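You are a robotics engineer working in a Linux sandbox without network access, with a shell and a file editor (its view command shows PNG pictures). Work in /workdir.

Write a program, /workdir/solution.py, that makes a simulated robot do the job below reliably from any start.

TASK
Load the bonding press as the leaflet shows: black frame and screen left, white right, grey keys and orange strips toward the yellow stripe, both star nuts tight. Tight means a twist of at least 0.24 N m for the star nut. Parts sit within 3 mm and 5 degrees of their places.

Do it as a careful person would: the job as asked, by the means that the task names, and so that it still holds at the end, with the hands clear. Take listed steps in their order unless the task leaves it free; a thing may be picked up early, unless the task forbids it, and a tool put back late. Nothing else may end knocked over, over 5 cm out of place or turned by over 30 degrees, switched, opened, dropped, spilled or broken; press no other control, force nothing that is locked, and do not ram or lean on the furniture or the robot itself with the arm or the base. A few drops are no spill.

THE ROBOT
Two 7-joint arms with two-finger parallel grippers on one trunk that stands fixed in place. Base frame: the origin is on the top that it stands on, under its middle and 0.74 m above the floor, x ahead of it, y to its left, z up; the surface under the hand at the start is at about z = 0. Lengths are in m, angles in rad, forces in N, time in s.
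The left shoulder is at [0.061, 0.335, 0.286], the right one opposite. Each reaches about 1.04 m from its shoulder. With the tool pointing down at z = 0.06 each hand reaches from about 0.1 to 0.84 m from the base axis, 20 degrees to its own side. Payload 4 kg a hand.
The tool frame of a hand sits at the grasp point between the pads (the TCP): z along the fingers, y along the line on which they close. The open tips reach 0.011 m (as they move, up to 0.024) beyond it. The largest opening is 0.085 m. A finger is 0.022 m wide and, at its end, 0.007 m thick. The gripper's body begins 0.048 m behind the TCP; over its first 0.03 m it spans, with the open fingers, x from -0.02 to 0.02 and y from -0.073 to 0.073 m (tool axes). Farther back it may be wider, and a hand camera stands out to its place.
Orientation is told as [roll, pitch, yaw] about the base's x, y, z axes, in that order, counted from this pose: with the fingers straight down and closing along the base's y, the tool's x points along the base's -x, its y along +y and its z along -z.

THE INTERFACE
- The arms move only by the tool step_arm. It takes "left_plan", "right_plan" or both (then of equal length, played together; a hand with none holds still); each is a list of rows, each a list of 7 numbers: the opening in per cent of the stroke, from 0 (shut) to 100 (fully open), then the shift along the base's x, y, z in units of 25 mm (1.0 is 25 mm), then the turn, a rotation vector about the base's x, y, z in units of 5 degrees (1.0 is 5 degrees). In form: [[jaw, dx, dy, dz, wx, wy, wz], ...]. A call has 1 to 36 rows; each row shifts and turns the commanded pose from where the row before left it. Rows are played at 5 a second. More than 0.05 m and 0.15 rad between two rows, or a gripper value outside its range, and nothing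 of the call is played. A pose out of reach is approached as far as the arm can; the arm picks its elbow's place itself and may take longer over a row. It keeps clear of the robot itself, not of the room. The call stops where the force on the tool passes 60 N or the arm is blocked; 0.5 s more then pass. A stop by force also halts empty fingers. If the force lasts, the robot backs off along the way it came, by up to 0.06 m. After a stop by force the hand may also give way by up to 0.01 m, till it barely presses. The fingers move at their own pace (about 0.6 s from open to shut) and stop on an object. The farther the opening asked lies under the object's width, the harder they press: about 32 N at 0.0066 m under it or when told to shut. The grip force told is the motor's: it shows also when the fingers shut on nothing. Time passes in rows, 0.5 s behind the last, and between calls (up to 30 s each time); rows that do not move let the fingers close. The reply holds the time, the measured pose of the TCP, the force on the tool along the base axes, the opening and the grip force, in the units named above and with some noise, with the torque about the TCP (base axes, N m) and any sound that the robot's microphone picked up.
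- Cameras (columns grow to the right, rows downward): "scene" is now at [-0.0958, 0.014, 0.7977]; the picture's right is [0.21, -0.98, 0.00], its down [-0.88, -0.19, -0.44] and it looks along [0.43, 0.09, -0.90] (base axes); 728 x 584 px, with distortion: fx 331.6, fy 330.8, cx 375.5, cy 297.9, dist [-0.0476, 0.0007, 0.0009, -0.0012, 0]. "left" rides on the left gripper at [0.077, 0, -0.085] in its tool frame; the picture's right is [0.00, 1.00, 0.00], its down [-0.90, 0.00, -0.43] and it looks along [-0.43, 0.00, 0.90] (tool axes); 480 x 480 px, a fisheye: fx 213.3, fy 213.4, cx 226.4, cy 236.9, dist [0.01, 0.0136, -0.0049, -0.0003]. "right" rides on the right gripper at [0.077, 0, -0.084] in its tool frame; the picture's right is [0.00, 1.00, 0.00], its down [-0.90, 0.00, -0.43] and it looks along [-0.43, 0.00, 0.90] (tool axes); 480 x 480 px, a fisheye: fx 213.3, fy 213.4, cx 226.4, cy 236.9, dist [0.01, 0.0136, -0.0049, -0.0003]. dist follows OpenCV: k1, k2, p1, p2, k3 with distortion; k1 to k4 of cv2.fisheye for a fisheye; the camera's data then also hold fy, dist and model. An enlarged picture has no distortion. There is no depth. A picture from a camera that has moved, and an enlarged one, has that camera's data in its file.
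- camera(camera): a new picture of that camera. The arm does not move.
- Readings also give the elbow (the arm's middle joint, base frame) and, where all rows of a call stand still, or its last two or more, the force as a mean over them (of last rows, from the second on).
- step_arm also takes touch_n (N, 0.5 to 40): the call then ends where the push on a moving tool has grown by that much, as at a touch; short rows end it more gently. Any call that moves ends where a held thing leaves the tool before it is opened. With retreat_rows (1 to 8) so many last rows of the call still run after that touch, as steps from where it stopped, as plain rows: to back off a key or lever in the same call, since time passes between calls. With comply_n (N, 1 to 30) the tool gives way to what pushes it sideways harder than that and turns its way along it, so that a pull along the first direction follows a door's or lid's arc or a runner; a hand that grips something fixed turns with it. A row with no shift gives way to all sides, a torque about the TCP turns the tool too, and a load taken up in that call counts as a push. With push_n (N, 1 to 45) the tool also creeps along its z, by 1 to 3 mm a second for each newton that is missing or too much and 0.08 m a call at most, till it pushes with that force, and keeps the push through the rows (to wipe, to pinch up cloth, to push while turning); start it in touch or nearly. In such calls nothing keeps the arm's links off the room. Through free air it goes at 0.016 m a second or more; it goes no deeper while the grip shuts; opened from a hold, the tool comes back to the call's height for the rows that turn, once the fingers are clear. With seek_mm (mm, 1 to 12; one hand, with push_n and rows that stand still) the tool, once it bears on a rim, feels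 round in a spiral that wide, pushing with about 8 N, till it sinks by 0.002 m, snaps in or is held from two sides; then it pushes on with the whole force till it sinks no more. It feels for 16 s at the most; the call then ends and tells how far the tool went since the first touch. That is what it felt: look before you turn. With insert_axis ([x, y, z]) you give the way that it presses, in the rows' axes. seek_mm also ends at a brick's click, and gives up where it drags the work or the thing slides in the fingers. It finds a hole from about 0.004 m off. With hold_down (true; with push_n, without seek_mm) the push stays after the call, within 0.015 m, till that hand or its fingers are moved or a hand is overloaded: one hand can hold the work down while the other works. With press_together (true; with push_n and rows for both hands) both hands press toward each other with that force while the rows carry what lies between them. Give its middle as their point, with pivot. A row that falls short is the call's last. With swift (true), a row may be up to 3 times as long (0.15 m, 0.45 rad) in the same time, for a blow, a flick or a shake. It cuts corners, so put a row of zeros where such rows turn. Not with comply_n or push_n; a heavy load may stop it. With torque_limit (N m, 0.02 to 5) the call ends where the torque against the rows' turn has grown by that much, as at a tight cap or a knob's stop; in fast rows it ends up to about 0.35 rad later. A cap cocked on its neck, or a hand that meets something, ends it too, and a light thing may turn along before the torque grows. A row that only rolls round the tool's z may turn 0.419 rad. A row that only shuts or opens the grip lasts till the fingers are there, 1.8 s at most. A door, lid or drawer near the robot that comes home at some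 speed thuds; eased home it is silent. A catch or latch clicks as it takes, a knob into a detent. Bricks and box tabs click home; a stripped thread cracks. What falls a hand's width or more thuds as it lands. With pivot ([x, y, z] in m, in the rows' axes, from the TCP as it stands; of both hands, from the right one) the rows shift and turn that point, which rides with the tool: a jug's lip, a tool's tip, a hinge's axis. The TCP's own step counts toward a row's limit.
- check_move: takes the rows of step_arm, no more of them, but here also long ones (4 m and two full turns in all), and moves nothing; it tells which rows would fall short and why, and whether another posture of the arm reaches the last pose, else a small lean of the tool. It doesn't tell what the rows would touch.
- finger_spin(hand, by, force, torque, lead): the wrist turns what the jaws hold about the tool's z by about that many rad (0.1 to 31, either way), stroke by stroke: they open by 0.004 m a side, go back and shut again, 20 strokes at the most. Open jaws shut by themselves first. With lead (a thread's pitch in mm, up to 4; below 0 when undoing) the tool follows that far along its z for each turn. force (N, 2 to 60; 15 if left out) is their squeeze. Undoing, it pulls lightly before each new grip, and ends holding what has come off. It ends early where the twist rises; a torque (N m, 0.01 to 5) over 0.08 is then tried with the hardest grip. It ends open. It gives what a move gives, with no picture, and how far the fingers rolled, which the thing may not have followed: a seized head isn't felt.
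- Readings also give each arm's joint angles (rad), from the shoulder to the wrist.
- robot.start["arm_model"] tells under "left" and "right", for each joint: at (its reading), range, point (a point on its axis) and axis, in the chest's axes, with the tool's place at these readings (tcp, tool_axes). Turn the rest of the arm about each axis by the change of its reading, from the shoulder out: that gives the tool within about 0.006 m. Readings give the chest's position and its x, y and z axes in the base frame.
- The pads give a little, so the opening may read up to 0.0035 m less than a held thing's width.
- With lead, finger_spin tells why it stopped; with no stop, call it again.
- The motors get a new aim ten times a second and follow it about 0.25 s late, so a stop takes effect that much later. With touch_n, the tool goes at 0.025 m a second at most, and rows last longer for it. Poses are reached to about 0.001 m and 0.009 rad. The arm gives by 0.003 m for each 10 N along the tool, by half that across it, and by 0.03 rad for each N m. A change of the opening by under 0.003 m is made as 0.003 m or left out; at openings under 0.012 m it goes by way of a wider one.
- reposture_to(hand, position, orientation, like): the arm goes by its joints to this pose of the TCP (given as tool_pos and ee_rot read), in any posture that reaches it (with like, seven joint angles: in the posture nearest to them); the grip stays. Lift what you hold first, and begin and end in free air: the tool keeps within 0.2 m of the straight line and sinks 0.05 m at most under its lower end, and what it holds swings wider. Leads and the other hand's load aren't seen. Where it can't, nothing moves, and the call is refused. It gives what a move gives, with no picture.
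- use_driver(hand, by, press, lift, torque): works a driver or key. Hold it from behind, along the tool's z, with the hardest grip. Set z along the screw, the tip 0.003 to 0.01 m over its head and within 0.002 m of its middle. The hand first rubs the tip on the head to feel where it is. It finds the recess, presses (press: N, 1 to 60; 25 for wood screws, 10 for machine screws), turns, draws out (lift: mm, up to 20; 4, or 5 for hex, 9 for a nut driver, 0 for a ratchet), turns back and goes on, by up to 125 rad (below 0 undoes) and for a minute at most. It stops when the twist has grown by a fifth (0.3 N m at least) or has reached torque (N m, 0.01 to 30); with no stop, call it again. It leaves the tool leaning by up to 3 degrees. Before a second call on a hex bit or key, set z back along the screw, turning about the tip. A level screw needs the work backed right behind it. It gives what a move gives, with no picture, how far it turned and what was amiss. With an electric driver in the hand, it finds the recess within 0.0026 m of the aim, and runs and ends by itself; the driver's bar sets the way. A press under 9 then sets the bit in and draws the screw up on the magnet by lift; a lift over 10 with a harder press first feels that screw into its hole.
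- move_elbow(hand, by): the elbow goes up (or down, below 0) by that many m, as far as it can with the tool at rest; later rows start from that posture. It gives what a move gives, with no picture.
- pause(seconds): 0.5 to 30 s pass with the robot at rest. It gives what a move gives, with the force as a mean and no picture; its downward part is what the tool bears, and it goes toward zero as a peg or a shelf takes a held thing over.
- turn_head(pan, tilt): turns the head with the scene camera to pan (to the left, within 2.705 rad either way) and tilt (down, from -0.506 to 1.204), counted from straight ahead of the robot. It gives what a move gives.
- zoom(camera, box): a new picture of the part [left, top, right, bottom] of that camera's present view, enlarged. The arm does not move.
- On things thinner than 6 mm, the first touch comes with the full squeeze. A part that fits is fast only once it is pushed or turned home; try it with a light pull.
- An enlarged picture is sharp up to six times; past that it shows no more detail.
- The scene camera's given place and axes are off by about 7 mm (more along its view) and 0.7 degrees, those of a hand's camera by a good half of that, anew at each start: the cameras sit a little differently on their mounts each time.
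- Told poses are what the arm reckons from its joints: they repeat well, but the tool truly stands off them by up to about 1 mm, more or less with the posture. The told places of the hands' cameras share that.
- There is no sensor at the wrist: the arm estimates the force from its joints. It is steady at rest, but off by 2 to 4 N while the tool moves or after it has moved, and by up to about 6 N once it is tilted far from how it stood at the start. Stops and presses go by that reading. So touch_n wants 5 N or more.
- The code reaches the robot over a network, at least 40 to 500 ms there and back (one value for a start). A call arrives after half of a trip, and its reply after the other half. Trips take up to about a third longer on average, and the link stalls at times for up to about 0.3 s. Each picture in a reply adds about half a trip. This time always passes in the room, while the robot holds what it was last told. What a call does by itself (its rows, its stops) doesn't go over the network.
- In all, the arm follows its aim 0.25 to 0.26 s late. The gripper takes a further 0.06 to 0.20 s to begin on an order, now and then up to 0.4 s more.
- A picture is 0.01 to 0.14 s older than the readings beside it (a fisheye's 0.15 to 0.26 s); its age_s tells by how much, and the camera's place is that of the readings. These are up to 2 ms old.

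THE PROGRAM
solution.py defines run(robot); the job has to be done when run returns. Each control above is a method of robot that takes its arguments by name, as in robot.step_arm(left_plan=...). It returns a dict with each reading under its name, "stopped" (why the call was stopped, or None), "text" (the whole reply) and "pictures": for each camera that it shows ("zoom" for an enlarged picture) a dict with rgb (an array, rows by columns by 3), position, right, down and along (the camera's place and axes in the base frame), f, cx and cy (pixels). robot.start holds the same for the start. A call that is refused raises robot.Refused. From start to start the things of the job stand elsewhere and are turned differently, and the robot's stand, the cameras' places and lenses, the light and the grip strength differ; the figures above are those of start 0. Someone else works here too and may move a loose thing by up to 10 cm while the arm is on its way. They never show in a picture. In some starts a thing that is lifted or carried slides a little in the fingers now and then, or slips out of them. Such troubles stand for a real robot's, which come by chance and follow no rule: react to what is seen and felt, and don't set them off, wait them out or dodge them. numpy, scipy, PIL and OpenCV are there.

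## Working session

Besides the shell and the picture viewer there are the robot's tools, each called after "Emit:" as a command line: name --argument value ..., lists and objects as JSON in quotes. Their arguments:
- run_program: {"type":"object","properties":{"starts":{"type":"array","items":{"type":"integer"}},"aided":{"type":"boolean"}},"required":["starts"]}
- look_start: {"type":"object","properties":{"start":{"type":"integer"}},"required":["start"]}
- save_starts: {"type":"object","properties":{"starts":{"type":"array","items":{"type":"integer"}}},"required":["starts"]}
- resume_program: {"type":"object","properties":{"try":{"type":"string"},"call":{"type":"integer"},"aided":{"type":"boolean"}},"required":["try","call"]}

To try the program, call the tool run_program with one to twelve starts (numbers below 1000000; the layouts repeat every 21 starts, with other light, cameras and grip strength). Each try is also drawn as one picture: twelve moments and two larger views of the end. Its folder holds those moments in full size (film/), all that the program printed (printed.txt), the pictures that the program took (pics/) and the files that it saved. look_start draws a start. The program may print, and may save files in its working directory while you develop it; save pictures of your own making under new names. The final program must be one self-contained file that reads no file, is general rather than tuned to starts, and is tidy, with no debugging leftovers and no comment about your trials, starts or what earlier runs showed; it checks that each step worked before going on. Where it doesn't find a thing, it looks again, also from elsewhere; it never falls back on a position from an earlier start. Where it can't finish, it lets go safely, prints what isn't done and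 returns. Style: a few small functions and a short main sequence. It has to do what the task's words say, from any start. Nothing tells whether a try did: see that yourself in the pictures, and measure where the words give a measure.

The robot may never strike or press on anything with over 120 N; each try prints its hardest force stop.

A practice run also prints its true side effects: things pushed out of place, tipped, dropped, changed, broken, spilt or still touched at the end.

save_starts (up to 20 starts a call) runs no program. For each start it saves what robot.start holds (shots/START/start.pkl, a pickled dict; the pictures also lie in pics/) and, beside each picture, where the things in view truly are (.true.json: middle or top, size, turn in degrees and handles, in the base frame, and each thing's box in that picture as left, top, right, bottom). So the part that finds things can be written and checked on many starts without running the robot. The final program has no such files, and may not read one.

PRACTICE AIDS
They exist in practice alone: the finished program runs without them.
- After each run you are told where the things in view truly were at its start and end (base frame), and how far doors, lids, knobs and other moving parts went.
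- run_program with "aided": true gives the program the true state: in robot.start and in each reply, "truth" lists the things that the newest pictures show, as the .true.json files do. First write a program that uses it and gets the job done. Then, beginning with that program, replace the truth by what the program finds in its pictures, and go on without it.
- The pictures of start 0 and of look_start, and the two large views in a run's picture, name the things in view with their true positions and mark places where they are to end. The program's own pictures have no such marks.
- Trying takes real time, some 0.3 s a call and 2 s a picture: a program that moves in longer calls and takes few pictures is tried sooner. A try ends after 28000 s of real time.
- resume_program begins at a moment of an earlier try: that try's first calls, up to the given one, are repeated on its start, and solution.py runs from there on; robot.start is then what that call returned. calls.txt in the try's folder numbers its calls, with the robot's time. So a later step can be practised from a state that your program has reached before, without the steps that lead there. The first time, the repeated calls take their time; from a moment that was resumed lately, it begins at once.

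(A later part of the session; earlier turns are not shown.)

View /workdir/view/scenes0.png

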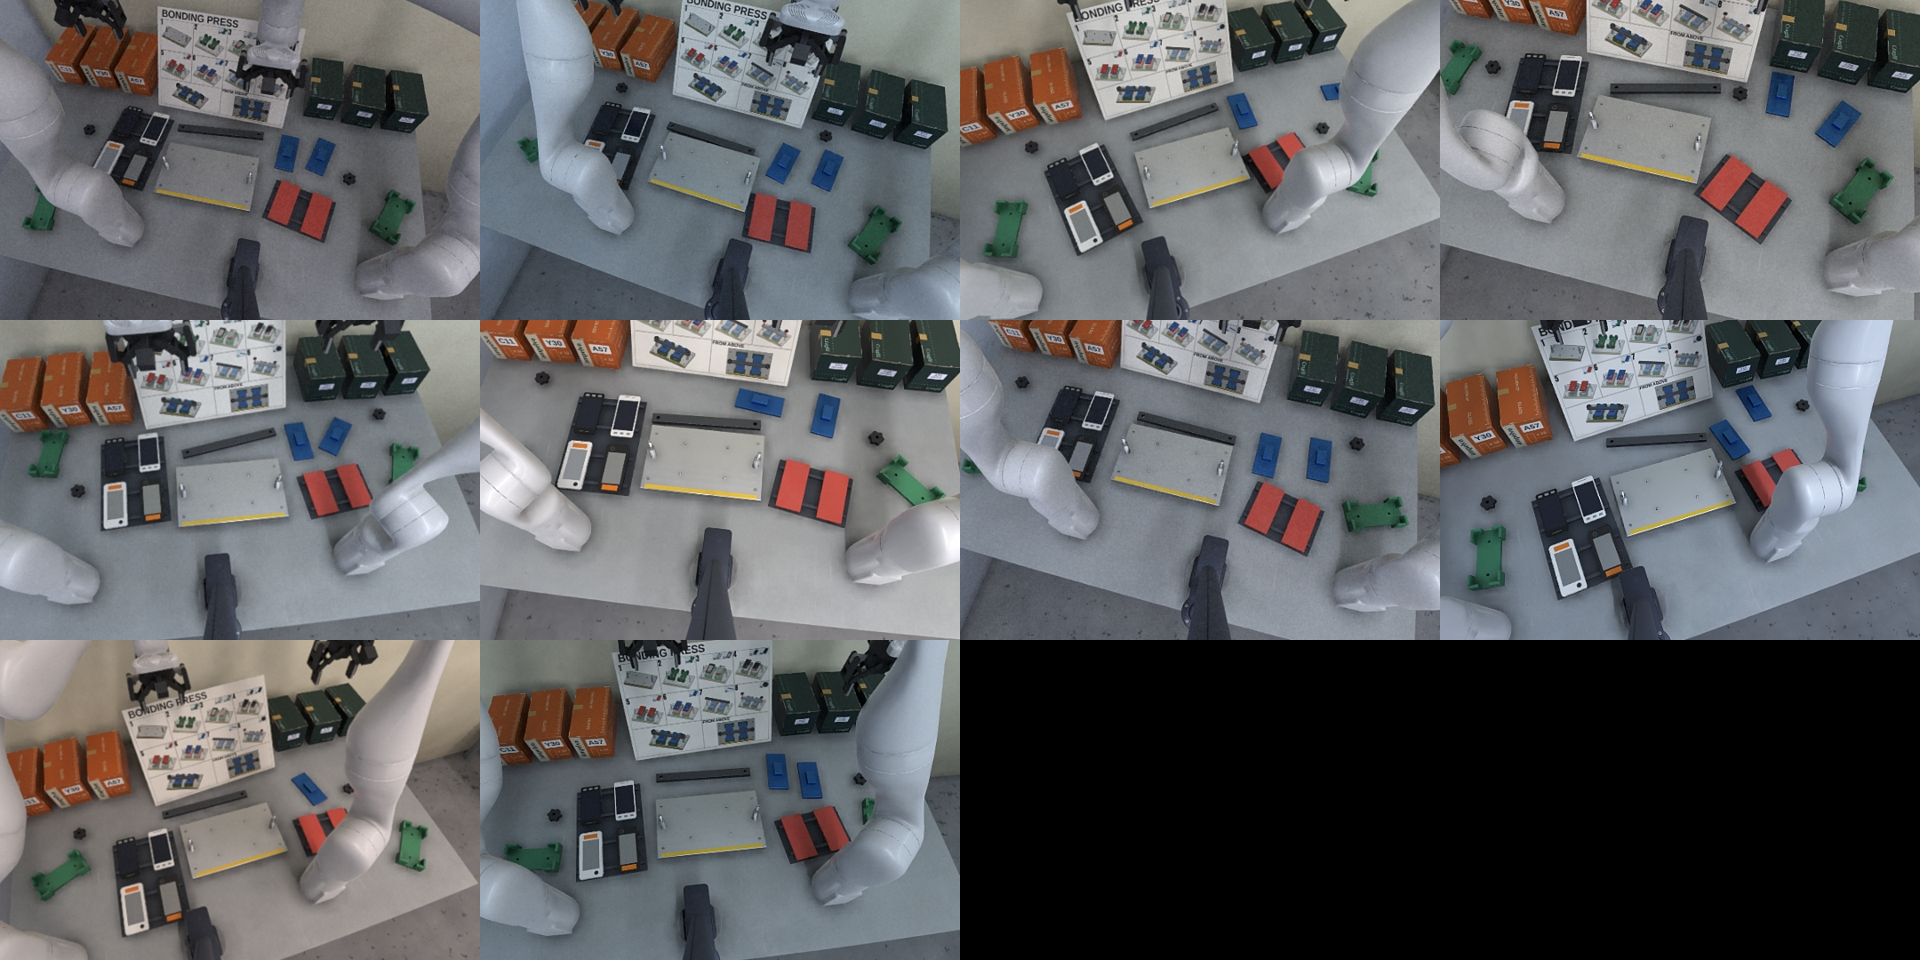

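View /workdir/view/scenes1.png

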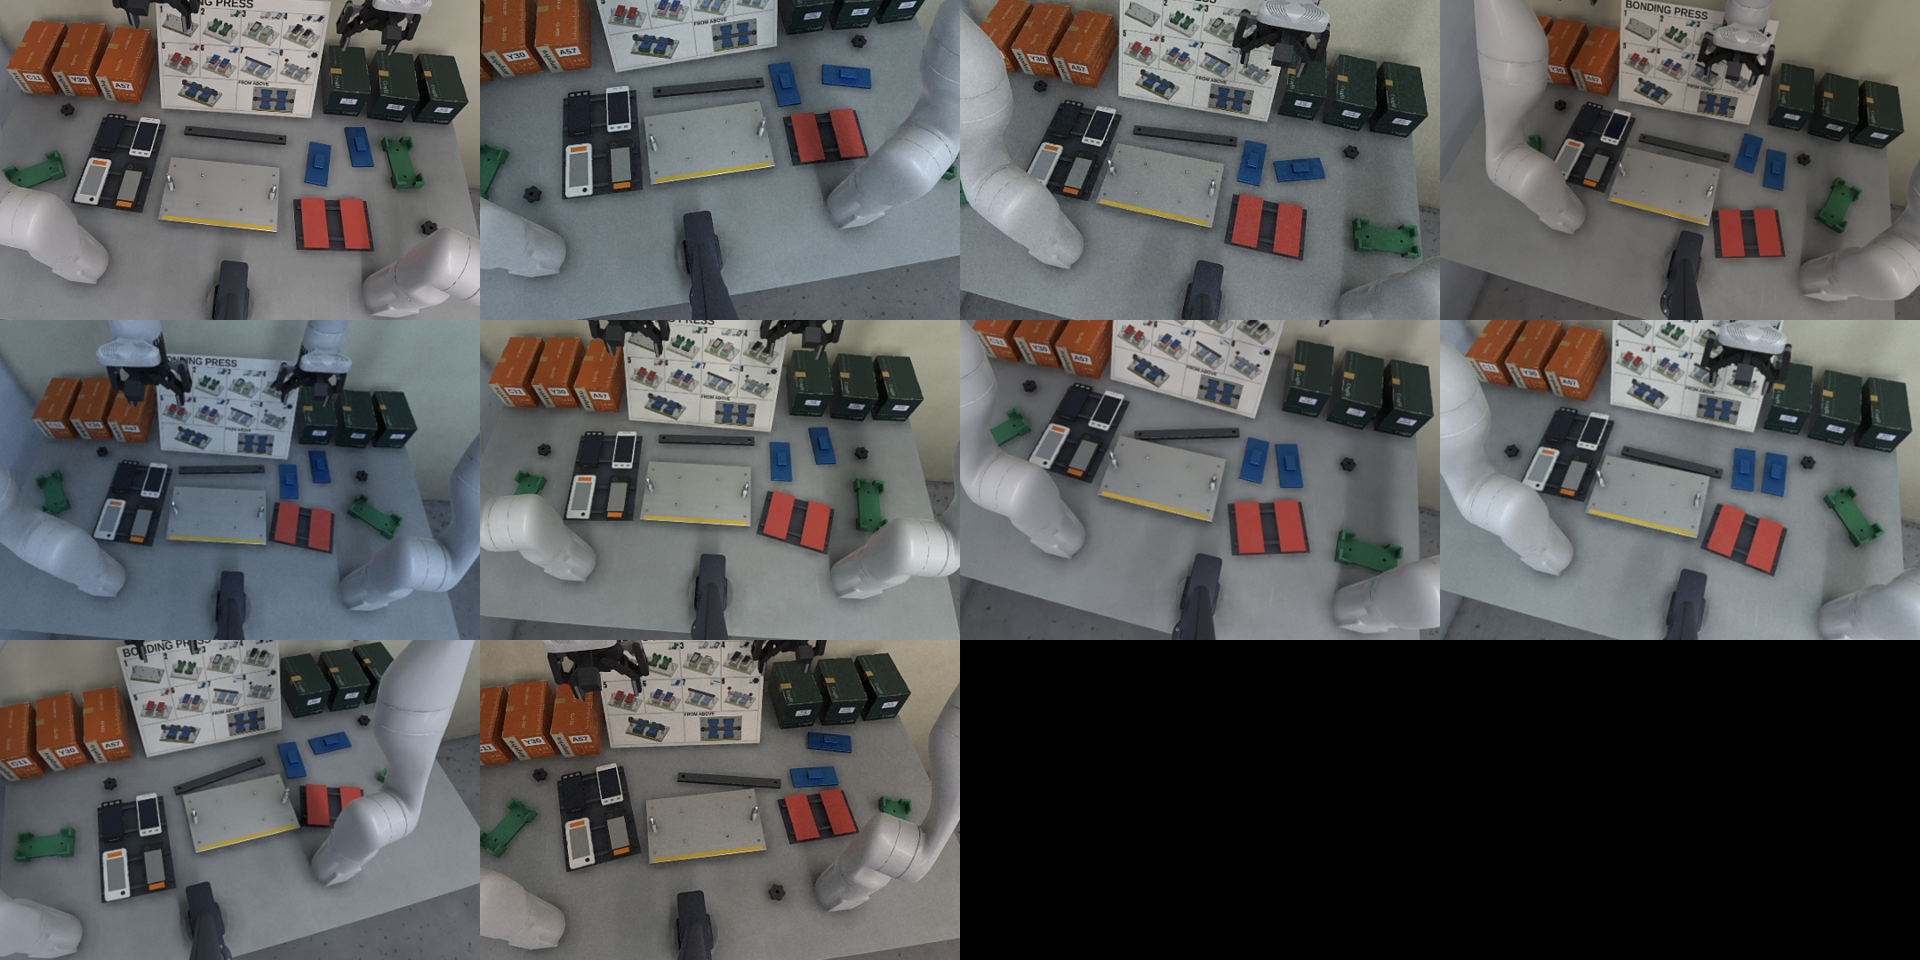

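```bash
cd /workdir; cat view/truth.txt | sed -n 80,400p | awk '{$1=$1};1' | grep -v carton | grep -v "silicone\|white\|black front"; python3 -c "
import pickle
for i in range(20):
    s=pickle.load(open(f'shots/{i}/start.pkl','rb'))
    print(i,s['left_tool_pos'],s['right_tool_pos'],s['head pan, tilt'],s['pictures']['scene']['position'],s['pictures']['scene']['f'],s['pictures']['left']['f'],s['pictures']['left']['rgb'].shape, s['chest position'], s['arm_model']['left']['point'][1])
"
cat > solution.py <<'E'
import numpy as np
def run(robot):
    print(robot.start.get('truth'))
    r=robot.turn_head(pan=0.0,tilt=0.85)
    print(r['text'])
    print(r.keys())
    r=robot.camera(camera='scene')
    print(r['text'])
    r=robot.zoom(camera='scene',box=[250,130,490,370])
    print(r['text'], {k:(v if k!='rgb' else v.shape) for k,v in r['pictures']['zoom'].items()})
    r=robot.zoom(camera='left',box=[100,100,220,220])
    print(r['text'], {k:(v if k!='rgb' else v.shape) for k,v in r['pictures']['zoom'].items()})
E
```

```text
star nut [0.3, 0.352, 0.01] [0.035, 0.035, 0.019] 163.0 0
star nut [0.464, -0.518, 0.01] [0.035, 0.035, 0.019] 175.0 0
5
alignment mould [0.179, 0.524, 0.014] [0.072, 0.14, 0.027] -146.0 0
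alignment mould [0.251, -0.442, 0.014] [0.072, 0.14, 0.027] -42.0 0
black phone frame [0.215, 0.259, 0.017] [0.058, 0.123, 0.006] -90.0 0
bridge bar [0.372, 0.057, 0.006] [0.274, 0.024, 0.012] -88.0 0
press leaflet [0.612, 0.063, 0.133] [0.42, 0.193, 0.265] -93.0 0
pressure block [0.428, -0.245, 0.01] [0.057, 0.122, 0.02] -101.0 0
pressure block [0.446, -0.073, 0.01] [0.057, 0.122, 0.02] -9.0 0
ribbed mat rest [0.211, -0.208, 0.007] [0.18, 0.125, 0.014] -101.0 0
ribbed screen rest [0.284, 0.307, 0.007] [0.18, 0.26, 0.014] -90.0 0
star nut [0.37, -0.367, 0.01] [0.035, 0.035, 0.019] -73.0 0
star nut [0.455, 0.508, 0.01] [0.035, 0.035, 0.019] 151.0 0
6
alignment mould [0.176, 0.649, 0.014] [0.072, 0.14, 0.027] 106.0 0
alignment mould [0.249, -0.365, 0.014] [0.072, 0.14, 0.027] -161.0 0
black phone frame [0.213, 0.385, 0.017] [0.058, 0.123, 0.006] -88.0 0
bridge bar [0.37, 0.145, 0.006] [0.274, 0.024, 0.012] -92.0 0
press leaflet [0.61, 0.17, 0.133] [0.42, 0.193, 0.265] -93.0 0
pressure block [0.347, -0.082, 0.01] [0.057, 0.122, 0.02] -92.0 0
pressure block [0.368, -0.217, 0.01] [0.057, 0.122, 0.02] -89.0 0
ribbed screen rest [0.282, 0.434, 0.007] [0.18, 0.26, 0.014] -88.0 0
star nut [0.398, 0.641, 0.01] [0.035, 0.035, 0.019] -101.0 0
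star nut [0.436, -0.309, 0.01] [0.035, 0.035, 0.019] -4.0 0
7
alignment mould [0.183, -0.622, 0.014] [0.072, 0.14, 0.027] 60.0 0
alignment mould [0.225, 0.314, 0.014] [0.072, 0.14, 0.027] 82.0 0
black phone frame [0.152, 0.044, 0.017] [0.058, 0.123, 0.006] -85.0 0
bridge bar [0.418, -0.159, 0.006] [0.274, 0.024, 0.012] -104.0 0
press leaflet [0.596, -0.147, 0.133] [0.42, 0.193, 0.265] -86.0 0
pressure block [0.36, -0.351, 0.01] [0.057, 0.122, 0.02] 100.0 0
pressure block [0.457, -0.468, 0.01] [0.057, 0.122, 0.02] -87.0 0
star nut [0.366, 0.298, 0.01] [0.035, 0.035, 0.019] -114.0 0
star nut [0.399, -0.598, 0.01] [0.035, 0.035, 0.019] 140.0 0
8
alignment mould [0.079, -0.65, 0.014] [0.072, 0.14, 0.027] 50.0 0
alignment mould [0.292, 0.336, 0.014] [0.072, 0.14, 0.027] -157.0 0
black phone frame [0.139, 0.058, 0.017] [0.058, 0.123, 0.006] -91.0 0
bridge bar [0.398, -0.106, 0.006] [0.274, 0.024, 0.012] -90.0 0
press leaflet [0.552, -0.156, 0.133] [0.42, 0.193, 0.265] -85.0 0
pressure block [0.358, -0.447, 0.01] [0.057, 0.122, 0.02] -77.0 0
pressure block [0.38, -0.674, 0.01] [0.057, 0.122, 0.02] 116.0 0
star nut [0.314, -0.569, 0.01] [0.035, 0.035, 0.019] -168.0 0
star nut [0.404, 0.279, 0.01] [0.035, 0.035, 0.019] -30.0 0
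9
alignment mould [0.207, 0.413, 0.014] [0.072, 0.14, 0.027] 176.0 0
alignment mould [0.228, -0.546, 0.014] [0.072, 0.14, 0.027] 165.0 0
black phone frame [0.205, 0.165, 0.017] [0.058, 0.123, 0.006] -86.0 0
bridge bar [0.415, -0.05, 0.006] [0.274, 0.024, 0.012] -91.0 0
press leaflet [0.601, -0.056, 0.133] [0.42, 0.193, 0.265] -86.0 0
pressure block [0.368, -0.356, 0.01] [0.057, 0.122, 0.02] -96.0 0
pressure block [0.407, -0.268, 0.01] [0.057, 0.122, 0.02] -97.0 0
star nut [0.325, 0.367, 0.01] [0.035, 0.035, 0.019] 113.0 0
star nut [0.35, -0.502, 0.01] [0.035, 0.035, 0.019] -141.0 0
10
alignment mould [0.259, 0.528, 0.014] [0.072, 0.14, 0.027] -149.0 0
alignment mould [0.396, -0.407, 0.014] [0.072, 0.14, 0.027] -83.0 0
black phone frame [0.251, 0.275, 0.017] [0.058, 0.123, 0.006] -92.0 0
bridge bar [0.434, 0.032, 0.006] [0.274, 0.024, 0.012] -90.0 0
press leaflet [0.606, 0.041, 0.133] [0.42, 0.193, 0.265] -88.0 0
pressure block [0.372, -0.19, 0.01] [0.057, 0.122, 0.02] -97.0 0
pressure block [0.437, -0.3, 0.01] [0.057, 0.122, 0.02] 97.0 0
star nut [0.22, -0.452, 0.01] [0.035, 0.035, 0.019] -141.0 0
star nut [0.463, 0.507, 0.01] [0.035, 0.035, 0.019] 87.0 0
11
alignment mould [0.147, -0.538, 0.014] [0.072, 0.14, 0.027] 152.0 0
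alignment mould [0.257, 0.474, 0.014] [0.072, 0.14, 0.027] -113.0 0
black phone frame [0.229, 0.152, 0.017] [0.058, 0.123, 0.006] -91.0 0
bridge bar [0.405, -0.075, 0.006] [0.274, 0.024, 0.012] -93.0 0
press leaflet [0.592, -0.056, 0.133] [0.42, 0.193, 0.265] -88.0 0
pressure block [0.387, -0.424, 0.01] [0.057, 0.122, 0.02] 165.0 0
pressure block [0.388, -0.263, 0.01] [0.057, 0.122, 0.02] -90.0 0
star nut [0.191, 0.352, 0.01] [0.035, 0.035, 0.019] 15.0 0
star nut [0.482, -0.484, 0.01] [0.035, 0.035, 0.019] 41.0 0
12
alignment mould [0.138, 0.588, 0.014] [0.072, 0.14, 0.027] -168.0 0
alignment mould [0.235, -0.387, 0.014] [0.072, 0.14, 0.027] -176.0 0
black phone frame [0.238, 0.356, 0.017] [0.058, 0.123, 0.006] -91.0 0
bridge bar [0.408, 0.126, 0.006] [0.274, 0.024, 0.012] -85.0 0
press leaflet [0.598, 0.129, 0.133] [0.42, 0.193, 0.265] -89.0 0
pressure block [0.37, -0.059, 0.01] [0.057, 0.122, 0.02] -92.0 0
pressure block [0.375, -0.178, 0.01] [0.057, 0.122, 0.02] -162.0 0
ribbed mat rest [0.209, -0.114, 0.007] [0.18, 0.125, 0.014] -91.0 0
star nut [0.452, -0.306, 0.01] [0.035, 0.035, 0.019] -126.0 0
star nut [0.478, 0.564, 0.01] [0.035, 0.035, 0.019] -82.0 0
13
alignment mould [0.202, 0.555, 0.014] [0.072, 0.14, 0.027] 23.0 0
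alignment mould [0.27, -0.375, 0.014] [0.072, 0.14, 0.027] -111.0 0
black phone frame [0.206, 0.3, 0.017] [0.058, 0.123, 0.006] -93.0 0
bridge bar [0.338, 0.077, 0.006] [0.274, 0.024, 0.012] -90.0 0
press leaflet [0.558, 0.114, 0.133] [0.42, 0.193, 0.265] -88.0 0
pressure block [0.337, -0.194, 0.01] [0.057, 0.122, 0.02] -89.0 0
pressure block [0.372, -0.113, 0.01] [0.057, 0.122, 0.02] -96.0 0
star nut [0.386, -0.271, 0.01] [0.035, 0.035, 0.019] 167.0 0
star nut [0.386, 0.491, 0.01] [0.035, 0.035, 0.019] -11.0 0
14
alignment mould [0.277, -0.411, 0.014] [0.072, 0.14, 0.027] 145.0 0
alignment mould [0.301, 0.563, 0.014] [0.072, 0.14, 0.027] 120.0 0
black phone frame [0.217, 0.265, 0.017] [0.058, 0.123, 0.006] -95.0 0
bridge bar [0.417, 0.049, 0.006] [0.274, 0.024, 0.012] -86.0 0
press leaflet [0.574, 0.043, 0.133] [0.42, 0.193, 0.265] -92.0 0
pressure block [0.388, -0.163, 0.01] [0.057, 0.122, 0.02] -90.0 0
pressure block [0.448, -0.266, 0.01] [0.057, 0.122, 0.02] -87.0 0
ribbed mat rest [0.235, -0.196, 0.007] [0.18, 0.125, 0.014] -100.0 0
star nut [0.414, -0.397, 0.01] [0.035, 0.035, 0.019] 8.0 0
star nut [0.462, 0.448, 0.01] [0.035, 0.035, 0.019] -114.0 0
15
alignment mould [0.212, 0.514, 0.014] [0.072, 0.14, 0.027] -102.0 0
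alignment mould [0.251, -0.404, 0.014] [0.072, 0.14, 0.027] -94.0 0
black phone frame [0.23, 0.257, 0.017] [0.058, 0.123, 0.006] -87.0 0
bridge bar [0.428, 0.037, 0.006] [0.274, 0.024, 0.012] -88.0 0
press leaflet [0.574, 0.058, 0.133] [0.42, 0.193, 0.265] -92.0 0
pressure block [0.374, -0.174, 0.01] [0.057, 0.122, 0.02] -89.0 0
pressure block [0.434, -0.295, 0.01] [0.057, 0.122, 0.02] -83.0 0
ribbed screen rest [0.297, 0.307, 0.007] [0.18, 0.26, 0.014] -87.0 0
star nut [0.362, 0.493, 0.01] [0.035, 0.035, 0.019] -12.0 0
star nut [0.411, -0.403, 0.01] [0.035, 0.035, 0.019] 71.0 0
16
alignment mould [0.185, -0.353, 0.014] [0.072, 0.14, 0.027] 176.0 0
alignment mould [0.277, 0.599, 0.014] [0.072, 0.14, 0.027] 51.0 0
black phone frame [0.264, 0.358, 0.017] [0.058, 0.123, 0.006] -94.0 0
bridge bar [0.396, 0.124, 0.006] [0.274, 0.024, 0.012] -74.0 0
pressure block [0.366, -0.06, 0.01] [0.057, 0.122, 0.02] -91.0 0
pressure block [0.372, -0.147, 0.01] [0.057, 0.122, 0.02] 104.0 0
ribbed screen rest [0.337, 0.4, 0.007] [0.18, 0.26, 0.014] -94.0 0
star nut [0.408, -0.293, 0.01] [0.035, 0.035, 0.019] 1.0 0
star nut [0.437, 0.587, 0.01] [0.035, 0.035, 0.019] -52.0 0
17
alignment mould [0.178, 0.583, 0.014] [0.072, 0.14, 0.027] -34.0 0
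alignment mould [0.32, -0.353, 0.014] [0.072, 0.14, 0.027] 127.0 0
black phone frame [0.264, 0.35, 0.017] [0.058, 0.123, 0.006] -90.0 0
bridge bar [0.367, 0.118, 0.006] [0.274, 0.024, 0.012] -92.0 0
press leaflet [0.614, 0.127, 0.133] [0.42, 0.193, 0.265] -91.0 0
pressure block [0.392, -0.072, 0.01] [0.057, 0.122, 0.02] -85.0 0
pressure block [0.397, -0.153, 0.01] [0.057, 0.122, 0.02] -90.0 0
ribbed mat rest [0.203, -0.101, 0.007] [0.18, 0.125, 0.014] -99.0 0
star nut [0.298, 0.546, 0.01] [0.035, 0.035, 0.019] 147.0 0
star nut [0.447, -0.235, 0.01] [0.035, 0.035, 0.019] -171.0 0
18
alignment mould [0.278, -0.64, 0.014] [0.072, 0.14, 0.027] 37.0 0
alignment mould [0.29, 0.359, 0.014] [0.072, 0.14, 0.027] -7.0 0
black phone frame [0.163, 0.094, 0.017] [0.058, 0.123, 0.006] -92.0 0
bridge bar [0.385, -0.127, 0.006] [0.274, 0.024, 0.012] -82.0 0
press leaflet [0.598, -0.142, 0.133] [0.42, 0.193, 0.265] -90.0 0
pressure block [0.388, -0.344, 0.01] [0.057, 0.122, 0.02] 86.0 0
pressure block [0.417, -0.479, 0.01] [0.057, 0.122, 0.02] -179.0 0
star nut [0.431, 0.179, 0.01] [0.035, 0.035, 0.019] 154.0 0
star nut [0.469, -0.616, 0.01] [0.035, 0.035, 0.019] 97.0 0
19
alignment mould [0.198, -0.527, 0.014] [0.072, 0.14, 0.027] 74.0 0
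alignment mould [0.312, 0.442, 0.014] [0.072, 0.14, 0.027] 52.0 0
black phone frame [0.26, 0.161, 0.017] [0.058, 0.123, 0.006] -81.0 0
bridge bar [0.38, -0.131, 0.006] [0.274, 0.024, 0.012] -101.0 0
press leaflet [0.607, -0.034, 0.133] [0.42, 0.193, 0.265] -95.0 0
pressure block [0.365, -0.36, 0.01] [0.057, 0.122, 0.02] 177.0 0
pressure block [0.473, -0.435, 0.01] [0.057, 0.122, 0.02] -14.0 0
star nut [0.07, -0.193, 0.01] [0.035, 0.035, 0.019] 162.0 0
star nut [0.458, 0.371, 0.01] [0.035, 0.035, 0.019] 130.0 0
0 [0.4215, 0.427, 0.3327] [0.3753, 0.0211, 0.2784] [0.215, 1.115] [-0.0958  0.014   0.7977] 331.6 213.3 (480, 480, 3) [0.0001, -0.0, 0.2858] [0.0608, 0.3353, 0.0]
1 [0.4873, 0.5076, 0.2797] [0.3766, 0.0034, 0.3504] [0.311, 1.112] [-0.0972  0.0201  0.7979] 351.9 213.3 (480, 480, 3) [-0.0001, -0.0002, 0.286] [0.0605, 0.3354, 0.0]
2 [0.4586, -0.031, 0.3834] [0.3911, -0.4896, 0.3596] [-0.305, 1.127] [-0.0983 -0.0194  0.7968] 353.7 213.3 (480, 480, 3) [0.0001, 0.0, 0.2859] [0.0637, 0.3339, 0.0]
3 [0.1644, 0.6539, 0.3374] [0.3757, 0.0207, 0.3416] [0.239, 1.201] [-0.1028  0.0139  0.7924] 417.8 213.3 (480, 480, 3) [-0.0001, -0.0, 0.2858] [0.0546, 0.3298, 0.0]
4 [0.3682, 0.0743, 0.3472] [0.365, -0.2794, 0.3771] [-0.091, 1.131] [-0.0959 -0.0058  0.7966] 371.8 213.3 (480, 480, 3) [0.0002, 0.0, 0.2859] [0.0623, 0.3349, 0.0]
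5 [0.3824, 0.2565, 0.3629] [0.3609, -0.1066, 0.349] [0.099, 1.201] [-0.1014  0.0058  0.7924] 398.7 213.3 (480, 480, 3) [-0.0, -0.0001, 0.2858] [0.0644, 0.327, 0.0]
6 [0.3855, 0.4523, 0.3643] [0.3756, 0.0281, 0.363] [0.251, 1.201] [-0.1029  0.0146  0.7924] 381.7 213.3 (480, 480, 3) [-0.0001, -0.0001, 0.2859] [0.0598, 0.3354, 0.0]
7 [0.5423, -0.0385, 0.2941] [0.4806, -0.5541, 0.2901] [-0.323, 1.114] [-0.0977 -0.0209  0.7977] 392.1 213.3 (480, 480, 3) [0.0001, -0.0, 0.2858] [0.0633, 0.3342, 0.0]
8 [0.5412, -0.0509, 0.2975] [0.4348, -0.452, 0.3697] [-0.305, 1.016] [-0.0904 -0.022   0.8046] 330.3 213.3 (480, 480, 3) [-0.0, -0.0001, 0.2859] [0.0634, 0.3341, 0.0]
9 [0.5417, 0.0421, 0.2998] [0.4293, -0.426, 0.2841] [-0.106, 1.105] [-0.0939 -0.007   0.7983] 361.8 213.3 (480, 480, 3) [0.0003, -0.0001, 0.2857] [0.0621, 0.335, 0.0]
10 [0.4245, 0.1769, 0.3679] [0.4931, -0.2264, 0.2928] [0.108, 1.077] [-0.0918  0.0075  0.8002] 398.6 213.3 (480, 480, 3) [-0.0001, -0.0, 0.2858] [0.0605, 0.3354, 0.0]
11 [0.4587, 0.0212, 0.3755] [0.4339, -0.4024, 0.3107] [-0.154, 1.201] [-0.1018 -0.009   0.7923] 417.7 213.3 (480, 480, 3) [0.0001, -0.0002, 0.2858] [0.063, 0.3345, 0.0]
12 [0.4589, 0.4268, 0.3747] [0.374, -0.0362, 0.343] [0.213, 1.08] [-0.0932  0.0144  0.8   ] 402.5 213.3 (480, 480, 3) [-0.0, 0.0, 0.2859] [0.062, 0.335, 0.0]
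13 [0.5425, 0.4231, 0.2899] [0.3764, 0.0004, 0.293] [0.253, 1.133] [-0.0978  0.0161  0.7966] 339.9 213.3 (480, 480, 3) [0.0, 0.0001, 0.2857] [0.0614, 0.3352, 0.0]
14 [0.3366, 0.1677, 0.3769] [0.4342, -0.1501, 0.3008] [0.061, 1.066] [-0.0908  0.0042  0.801 ] 331.8 213.3 (480, 480, 3) [-0.0001, -0.0001, 0.2859] [0.0618, 0.3351, 0.0]
15 [0.4227, 0.1812, 0.3276] [0.4389, -0.1379, 0.3295] [0.063, 1.134] [-0.096   0.0039  0.7964] 370.0 213.3 (480, 480, 3) [-0.0001, 0.0001, 0.2857] [0.0592, 0.3353, 0.0]
16 [0.4479, 0.4395, 0.335] [0.4564, -0.0509, 0.37] [0.236, 1.166] [-0.1001  0.0144  0.7944] 397.9 213.3 (480, 480, 3) [-0.0001, -0.0001, 0.2858] [0.0605, 0.3353, 0.0]
17 [0.4454, 0.4205, 0.3605] [0.3761, -0.0074, 0.3217] [0.241, 1.103] [-0.0953  0.016   0.7985] 393.3 213.3 (480, 480, 3) [-0.0, 0.0001, 0.2859] [0.0609, 0.3353, 0.0]
18 [0.4569, -0.0471, 0.3758] [0.4653, -0.5056, 0.3396] [-0.251, 1.11] [-0.096  -0.0164  0.798 ] 364.0 213.3 (480, 480, 3) [-0.0, -0.0001, 0.2858] [0.0639, 0.3337, 0.0]
19 [0.3633, 0.0974, 0.372] [0.4824, -0.2506, 0.2804] [-0.133, 1.1] [-0.0937 -0.0089  0.7987] 398.5 213.3 (480, 480, 3) [0.0001, 0.0002, 0.2858] [0.0619, 0.335, 0.0]
```

Emit:
run_program --starts '[5]' --aided true

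```text
start 5: the program ran to its end; ended at 2 s after 4 calls; force stops 0; side effects: none; picture: runs/002_start5/film.png
truly, at the start (base frame, m): alignment mould middle [0.179, 0.524, 0.014], turned -146.0 degrees; black phone frame middle [0.215, 0.259, 0.017], turned -90.0 degrees; black front screen middle [0.36, 0.354, 0.016], turned 90.0 degrees; silicone pad middle [0.219, -0.162, 0.017], turned -101.0 degrees; pressure block middle [0.446, -0.073, 0.01], turned -9.0 degrees; alignment mould middle [0.251, -0.442, 0.014], turned -42.0 degrees; white phone frame middle [0.214, 0.353, 0.017], turned 90.0 degrees; white front screen middle [0.361, 0.26, 0.016], turned -90.0 degrees; silicone pad middle [0.202, -0.254, 0.017], turned -101.0 degrees; pressure block middle [0.428, -0.245, 0.01], turned -101.0 degrees; bridge bar middle [0.372, 0.057, 0.006], turned -88.0 degrees; star nut middle [0.455, 0.508, 0.01], turned 151.0 degrees; star nut middle [0.37, -0.367, 0.01], turned -73.0 degrees; ribbed screen rest middle [0.284, 0.307, 0.007], turned -90.0 degrees; ribbed mat rest middle [0.211, -0.208, 0.007], turned -101.0 degrees; press leaflet middle [0.612, 0.063, 0.133], turned -93.0 degrees
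truly, at the end (base frame, m): alignment mould middle [0.179, 0.524, 0.014], turned -146.0 degrees; black phone frame middle [0.215, 0.259, 0.017], turned -90.0 degrees; black front screen middle [0.36, 0.354, 0.016], turned 90.0 degrees; silicone pad middle [0.219, -0.162, 0.017], turned -101.0 degrees; pressure block middle [0.446, -0.073, 0.01], turned -9.0 degrees; alignment mould middle [0.251, -0.442, 0.014], turned -42.0 degrees; white phone frame middle [0.214, 0.353, 0.017], turned 90.0 degrees; white front screen middle [0.361, 0.26, 0.016], turned -90.0 degrees; silicone pad middle [0.202, -0.254, 0.017], turned -101.0 degrees; pressure block middle [0.428, -0.245, 0.01], turned -101.0 degrees; bridge bar middle [0.372, 0.057, 0.006], turned -88.0 degrees; star nut middle [0.455, 0.508, 0.01], turned 151.0 degrees; star nut middle [0.37, -0.367, 0.01], turned -73.0 degrees; ribbed screen rest middle [0.284, 0.307, 0.007], turned -90.0 degrees; ribbed mat rest middle [0.211, -0.208, 0.007], turned -101.0 degrees; press leaflet middle [0.612, 0.063, 0.133], turned -93.0 degrees
, 0.012]}, {'name': 'star nut', 'centre': [0.455, 0.508, 0.01], 'size': [0.035, 0.035, 0.019], 'yaw': 151.0, 'tilt': 0, 'foot_top_z': [0.0, 0.019]}, {'name': 'star nut', 'centre': [0.37, -0.367, 0.01], 'size': [0.035, 0.035, 0.019], 'yaw': -73.0, 'tilt': 0, 'foot_top_z': [0.0, 0.019]}, {'name': 'ribbed screen rest', 'centre': [0.284, 0.307, 0.007], 'size': [0.18, 0.26, 0.014], 'yaw': -90.0, 'tilt': 0, 'foot_top_z': [0.0, 0.014]}, {'name': 'ribbed mat rest', 'centre': [0.211, -0.208, 0.007], 'size': [0.18, 0.125, 0.014], 'yaw': -101.0, 'tilt': 0, 'foot_top_z': [0.0, 0.014]}, {'name': 'press leaflet', 'centre': [0.612, 0.063, 0.133], 'size': [0.42, 0.193, 0.265], 'yaw': -93.0, 'tilt': 0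, 'foot_top_z': [0.0, 0.265]}]
time_s: 1.3
left_tool_pos: [0.3824, 0.2565, 0.3629]
left_ee_rot: [0.0, 0.002, 0.002]
left_wrist_force: [-0.1, 0.3, 0.7]
left_torque: [-0.02, -0.07, 0.04]
left_grip_width: 0.0853
left_gripper_force: 0.0
left_joint angles: [2.173, -0.564, 1.276, 1.663, 0.538, 1.649, 2.239]
left_elbow: [0.1929, 0.5051, 0.645]
right_tool_pos: [0.3609, -0.1066, 0.349]
right_ee_rot: [0.0, 0.0, 0.0]
right_wrist_force: [0.0, 0.0, 0.0]
right_torque: [-0.02, 0.01, 0.0]
right_grip_width: 0.0853
right_gripper_force: 0.1
right_joint angles: [0.356, 0.168, -0.335, 1.55, 0.056, 1.433, 2.445]
right_elbow: [0.1259, -0.3119, 0.7009]
chest position: [-0.0, -0.0001, 0.2858]
chest axes: [[1.0, 0.0, 0.0], [0.0, 1.0, 0.0], [0.0, 0.0, 1.0]]
head pan, tilt: [-0.002, 0.852]
dict_keys(['stopped', 'text', 'time_s', 'left_tool_pos', 'left_ee_rot', 'left_wrist_force', 'left_torque', 'left_grip_width', 'left_gripper_force', 'left_joint angles', 'left_elbow', 'right_tool_pos', 'right_ee_rot', 'right_wrist_force', 'right_torque', 'right_grip_width', 'right_gripper_force', 'right_joint angles', 'right_elbow', 'chest position', 'chest axes', 'head pan, tilt', 'truth', 'pictures'])
taken
2.39 times; it has an f, cx and cy of its own {'position': array([-7.650e-02, -1.000e-04,  8.174e-01]), 'right': array([-0.0012, -1.    ,  0.    ]), 'down': array([-0.7522,  0.0009, -0.6589]), 'along': array([ 0.6589, -0.0008, -0.7522]), 'f': 951.5, 'cx': 376.8, 'cy': 407.6, 'age_s': 0.024, 'rgb': (581, 728, 3)}
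2.89 times; it has an f, cx and cy of its own {'position': array([0.3054, 0.2561, 0.4475]), 'right': array([-2.e-04,  1.e+00, -2.e-04]), 'down': array([9.037e-01, 3.000e-04, 4.283e-01]), 'along': array([ 0.4283, -0.    , -0.9037]), 'f': 617.0, 'cx': 493.2, 'cy': 528.7, 'age_s': 0.174, 'rgb': (480, 480, 3)}
```

```bash
cd /workdir; ls -R runs | head -50; cat runs/002_start5/calls.txt; cat runs/002_start5/pics/*zoom*.json
```

```text
runs:
002_start5

runs/002_start5:
calls.txt
film
film.png
pics
printed.txt
solution.py

runs/002_start5/film:
00_0s.png
01_0s.png
02_0s.png
03_1s.png
04_1s.png
05_1s.png
06_1s.png
07_1s.png
08_1s.png
09_2s.png
10_2s.png
11_2s.png

runs/002_start5/pics:
000_left.json
000_left.png
000_right.json
000_right.png
000_scene.json
000_scene.png
002_scene.json
002_scene.png
003_zoom.json
003_zoom.png
004_zoom.json
004_zoom.png
1 1.3 s turn_head
2 1.4 s camera
3 1.6 s zoom
4 1.8 s zoom
{"position": [-0.0765, -0.0001, 0.8174], "right": [-0.0012, -1.0, 0.0], "down": [-0.7522, 0.0009, -0.6589], "along": [0.6589, -0.0008, -0.7522], "f": 951.5, "cx": 376.8, "cy": 407.6, "age_s": 0.024}{"position": [0.3054, 0.2561, 0.4475], "right": [-0.0002, 1.0, -0.0002], "down": [0.9037, 0.0003, 0.4283], "along": [0.4283, -0.0, -0.9037], "f": 617.0, "cx": 493.2, "cy": 528.7, "age_s": 0.174}
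```

View /workdir/runs/002_start5/film.png

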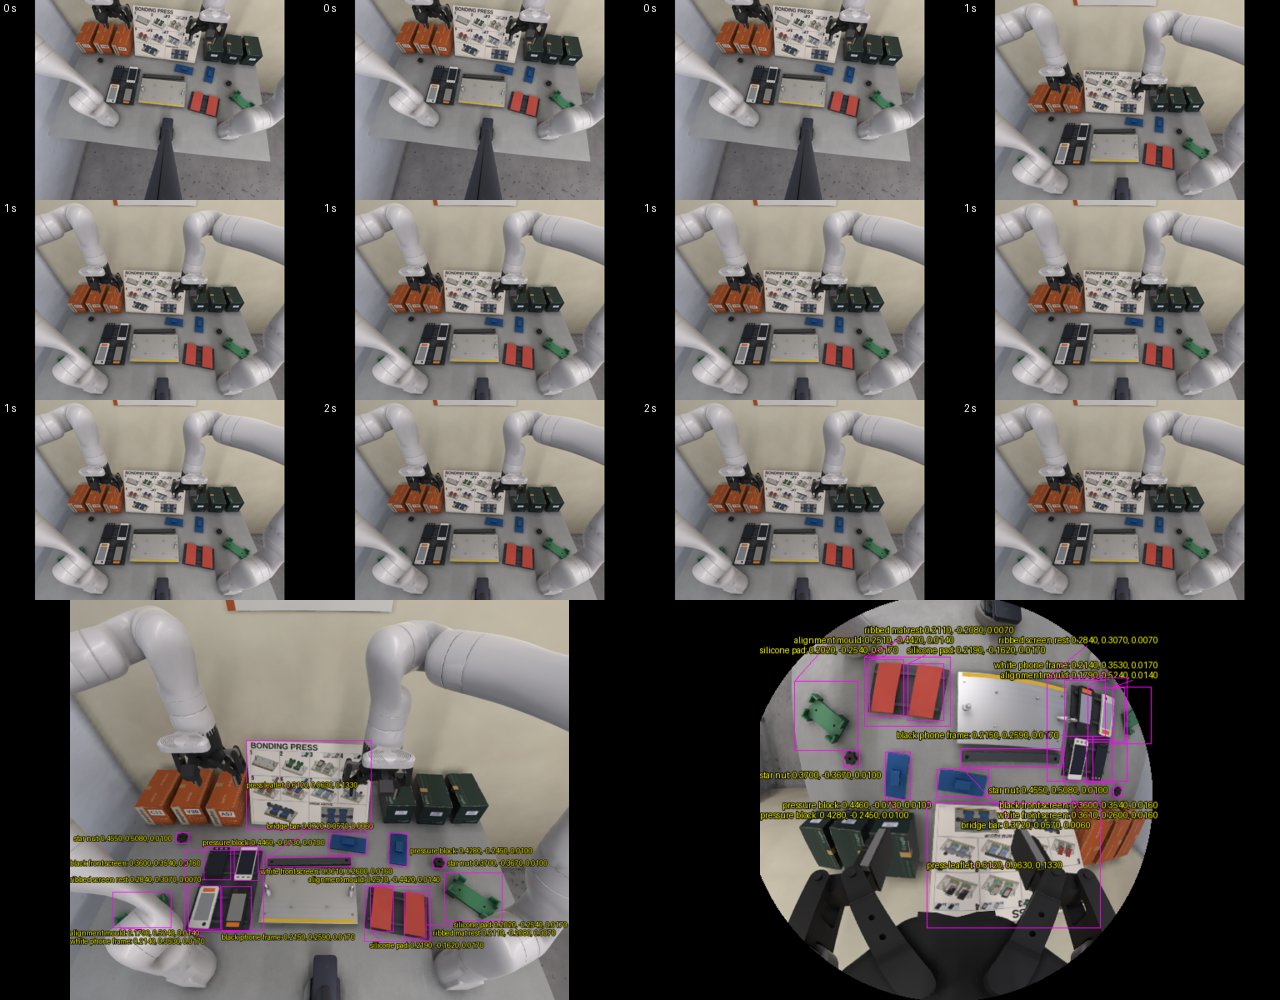

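```bash
cd /workdir; cat > solution.py <<'E'
import numpy as np, cv2
def proj(p,P):
    d=np.asarray(P,float)-p['position']
    c=np.array([d@p['right'],d@p['down'],d@p['along']])
    K=np.array([[p['f'],0,p['cx']],[0,p.get('fy',p['f']),p['cy']],[0,0,1]])
    if p.get('model')=='fisheye':
        return cv2.fisheye.projectPoints(c.reshape(1,1,3),np.zeros(3),np.zeros(3),K,np.array(p['dist']))[0].ravel()
    return cv2.projectPoints(c.reshape(1,1,3),np.zeros(3),np.zeros(3),K,np.array(p.get('dist',np.zeros(5))))[0].ravel()
def run(robot):
    r=robot.step_arm(right_plan=[[100,0,-1.6,0,0,0,0]]*6,left_plan=[[100,0,1,0,0,0,0]]*6)
    print(r['text'],r['pictures'].keys())
    r=robot.turn_head(pan=0.1,tilt=0.85)
    p=robot.camera(camera='scene')['pictures']['scene']
    def z(P,w):
        u,v=proj(p,P)
        r=robot.zoom(camera='scene',box=[int(u-w/2),int(v-w*0.4),int(u+w/2),int(v+w*0.4)])
        print(r['text'])
    z([0.612,0.063,0.133],200)
    z([0.65,0.16,0.18],110)
    z([0.65,-0.04,0.18],110)
    z([0.57,0.16,0.07],110)
    z([0.57,-0.04,0.07],110)
    z([0.25,0.06,0.02],170)
    z([0.28,0.3,0.02],170)
    z([0.25,-0.44,0.02],110)
    z([0.43,-0.15,0.02],150)
    z([0.21,-0.2,0.02],120)
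E
```

```text
(no output)
```

Emit:
run_program --starts '[5]' --aided true

```text
start 5: the program ran to its end; ended at 8 s after 13 calls; force stops 0; side effects: none; picture: runs/003_start5/film.png
truly, at the start (base frame, m): alignment mould middle [0.179, 0.524, 0.014], turned -146.0 degrees; black phone frame middle [0.215, 0.259, 0.017], turned -90.0 degrees; black front screen middle [0.36, 0.354, 0.016], turned 90.0 degrees; silicone pad middle [0.219, -0.162, 0.017], turned -101.0 degrees; pressure block middle [0.446, -0.073, 0.01], turned -9.0 degrees; alignment mould middle [0.251, -0.442, 0.014], turned -42.0 degrees; white phone frame middle [0.214, 0.353, 0.017], turned 90.0 degrees; white front screen middle [0.361, 0.26, 0.016], turned -90.0 degrees; silicone pad middle [0.202, -0.254, 0.017], turned -101.0 degrees; pressure block middle [0.428, -0.245, 0.01], turned -101.0 degrees; bridge bar middle [0.372, 0.057, 0.006], turned -88.0 degrees; star nut middle [0.455, 0.508, 0.01], turned 151.0 degrees; star nut middle [0.37, -0.367, 0.01], turned -73.0 degrees; ribbed screen rest middle [0.284, 0.307, 0.007], turned -90.0 degrees; ribbed mat rest middle [0.211, -0.208, 0.007], turned -101.0 degrees; press leaflet middle [0.612, 0.063, 0.133], turned -93.0 degrees
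truly, at the end (base frame, m): alignment mould middle [0.179, 0.524, 0.014], turned -146.0 degrees; black phone frame middle [0.215, 0.259, 0.017], turned -90.0 degrees; black front screen middle [0.36, 0.354, 0.016], turned 90.0 degrees; silicone pad middle [0.219, -0.162, 0.017], turned -101.0 degrees; pressure block middle [0.446, -0.073, 0.01], turned -9.0 degrees; alignment mould middle [0.251, -0.442, 0.014], turned -42.0 degrees; white phone frame middle [0.214, 0.353, 0.017], turned 90.0 degrees; white front screen middle [0.361, 0.26, 0.016], turned -90.0 degrees; silicone pad middle [0.202, -0.254, 0.017], turned -101.0 degrees; pressure block middle [0.428, -0.245, 0.01], turned -101.0 degrees; bridge bar middle [0.372, 0.057, 0.006], turned -88.0 degrees; star nut middle [0.455, 0.508, 0.01], turned 151.0 degrees; star nut middle [0.37, -0.367, 0.01], turned -73.0 degrees; ribbed screen rest middle [0.284, 0.307, 0.007], turned -90.0 degrees; sealed ampelvo carton middle [0.611, 0.36, 0.051], turned -92.0 degrees; sealed cragfil carton middle [0.617, -0.385, 0.052], turned -93.0 degrees
time_s: 4.4
left_tool_pos: [0.3816, 0.4068, 0.3626]
left_ee_rot: [0.0, 0.002, 0.002]
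left_wrist_force: [1.2, -1.8, 0.1]
left_torque: [0.34, 0.24, -0.08]
left_grip_width: 0.0853
left_gripper_force: 0.0
left_joint angles: [1.845, -0.75, 1.129, 1.66, 0.684, 1.798, 2.473]
left_elbow: [0.1449, 0.6001, 0.5972]
right_tool_pos: [0.3608, -0.3466, 0.3487]
right_ee_rot: [0.002, 0.0, 0.0]
right_wrist_force: [-2.2, 1.9, -0.9]
right_torque: [-0.16, -0.21, -0.02]
right_grip_width: 0.0853
right_gripper_force: 0.0
right_joint angles: [1.213, -0.131, 1.152, 1.773, 0.119, 1.422, 3.058]
right_elbow: [0.0509, -0.379, 0.7041]
left joints allow a turn about the tool's z of: [0.873, -6.283]
right joints allow a turn about the tool's z of: [6.109, -1.047]
chest position: [-0.0, -0.0001, 0.2858]
chest axes: [[1.0, 0.0, 0.0], [0.0, 1.0, 0.0], [0.0, 0.0, 1.0]]
head pan, tilt: [0.099, 1.201] dict_keys([])
3.60 times; it has an f, cx and cy of its own
6.55 times; it has an f, cx and cy of its own
6.53 times; it has an f, cx and cy of its own
6.57 times; it has an f, cx and cy of its own
6.56 times; it has an f, cx and cy of its own
4.18 times; it has an f, cx and cy of its own
4.15 times; it has an f, cx and cy of its own
6.06 times; it has an f, cx and cy of its own
4.77 times; it has an f, cx and cy of its own
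5.76 times; it has an f, cx and cy of its own
```

```bash
cd /workdir; cat > mont.py <<'E'
import sys
from PIL import Image, ImageDraw
def mont(files,out,cols=2,size=None):
    ims=[Image.open(f).convert('RGB') for f in files]
    w=size or max(i.width for i in ims)
    ims=[i.resize((w,int(i.height*w/i.width)),Image.LANCZOS) for i in ims]
    h=max(i.height for i in ims)
    rows=(len(ims)+cols-1)//cols
    W=Image.new('RGB',(cols*w,rows*h))
    for k,i in enumerate(ims):
        ImageDraw.Draw(i).text((3,3),'/'.join(files[k].split('/')[-3:]),fill=(255,255,0))
        W.paste(i,((k%cols)*w,(k//cols)*h))
    W.save(out)
if __name__=='__main__':
    mont(sys.argv[4:],sys.argv[1],int(sys.argv[2]),int(sys.argv[3]) or None)
E
P=runs/003_start5/pics; ls $P; python3 mont.py view/a.png 2 900 $P/00[5-8]_zoom.png; python3 mont.py view/b.png 2 900 $P/009_zoom.png $P/01[0-2]_zoom.png
```

```text
000_left.json
000_left.png
000_right.json
000_right.png
000_scene.json
000_scene.png
004_scene.json
004_scene.png
005_zoom.json
005_zoom.png
006_zoom.json
006_zoom.png
007_zoom.json
007_zoom.png
008_zoom.json
008_zoom.png
009_zoom.json
009_zoom.png
010_zoom.json
010_zoom.png
011_zoom.json
011_zoom.png
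012_zoom.json
012_zoom.png
013_zoom.json
013_zoom.png
014_zoom.json
014_zoom.png
```

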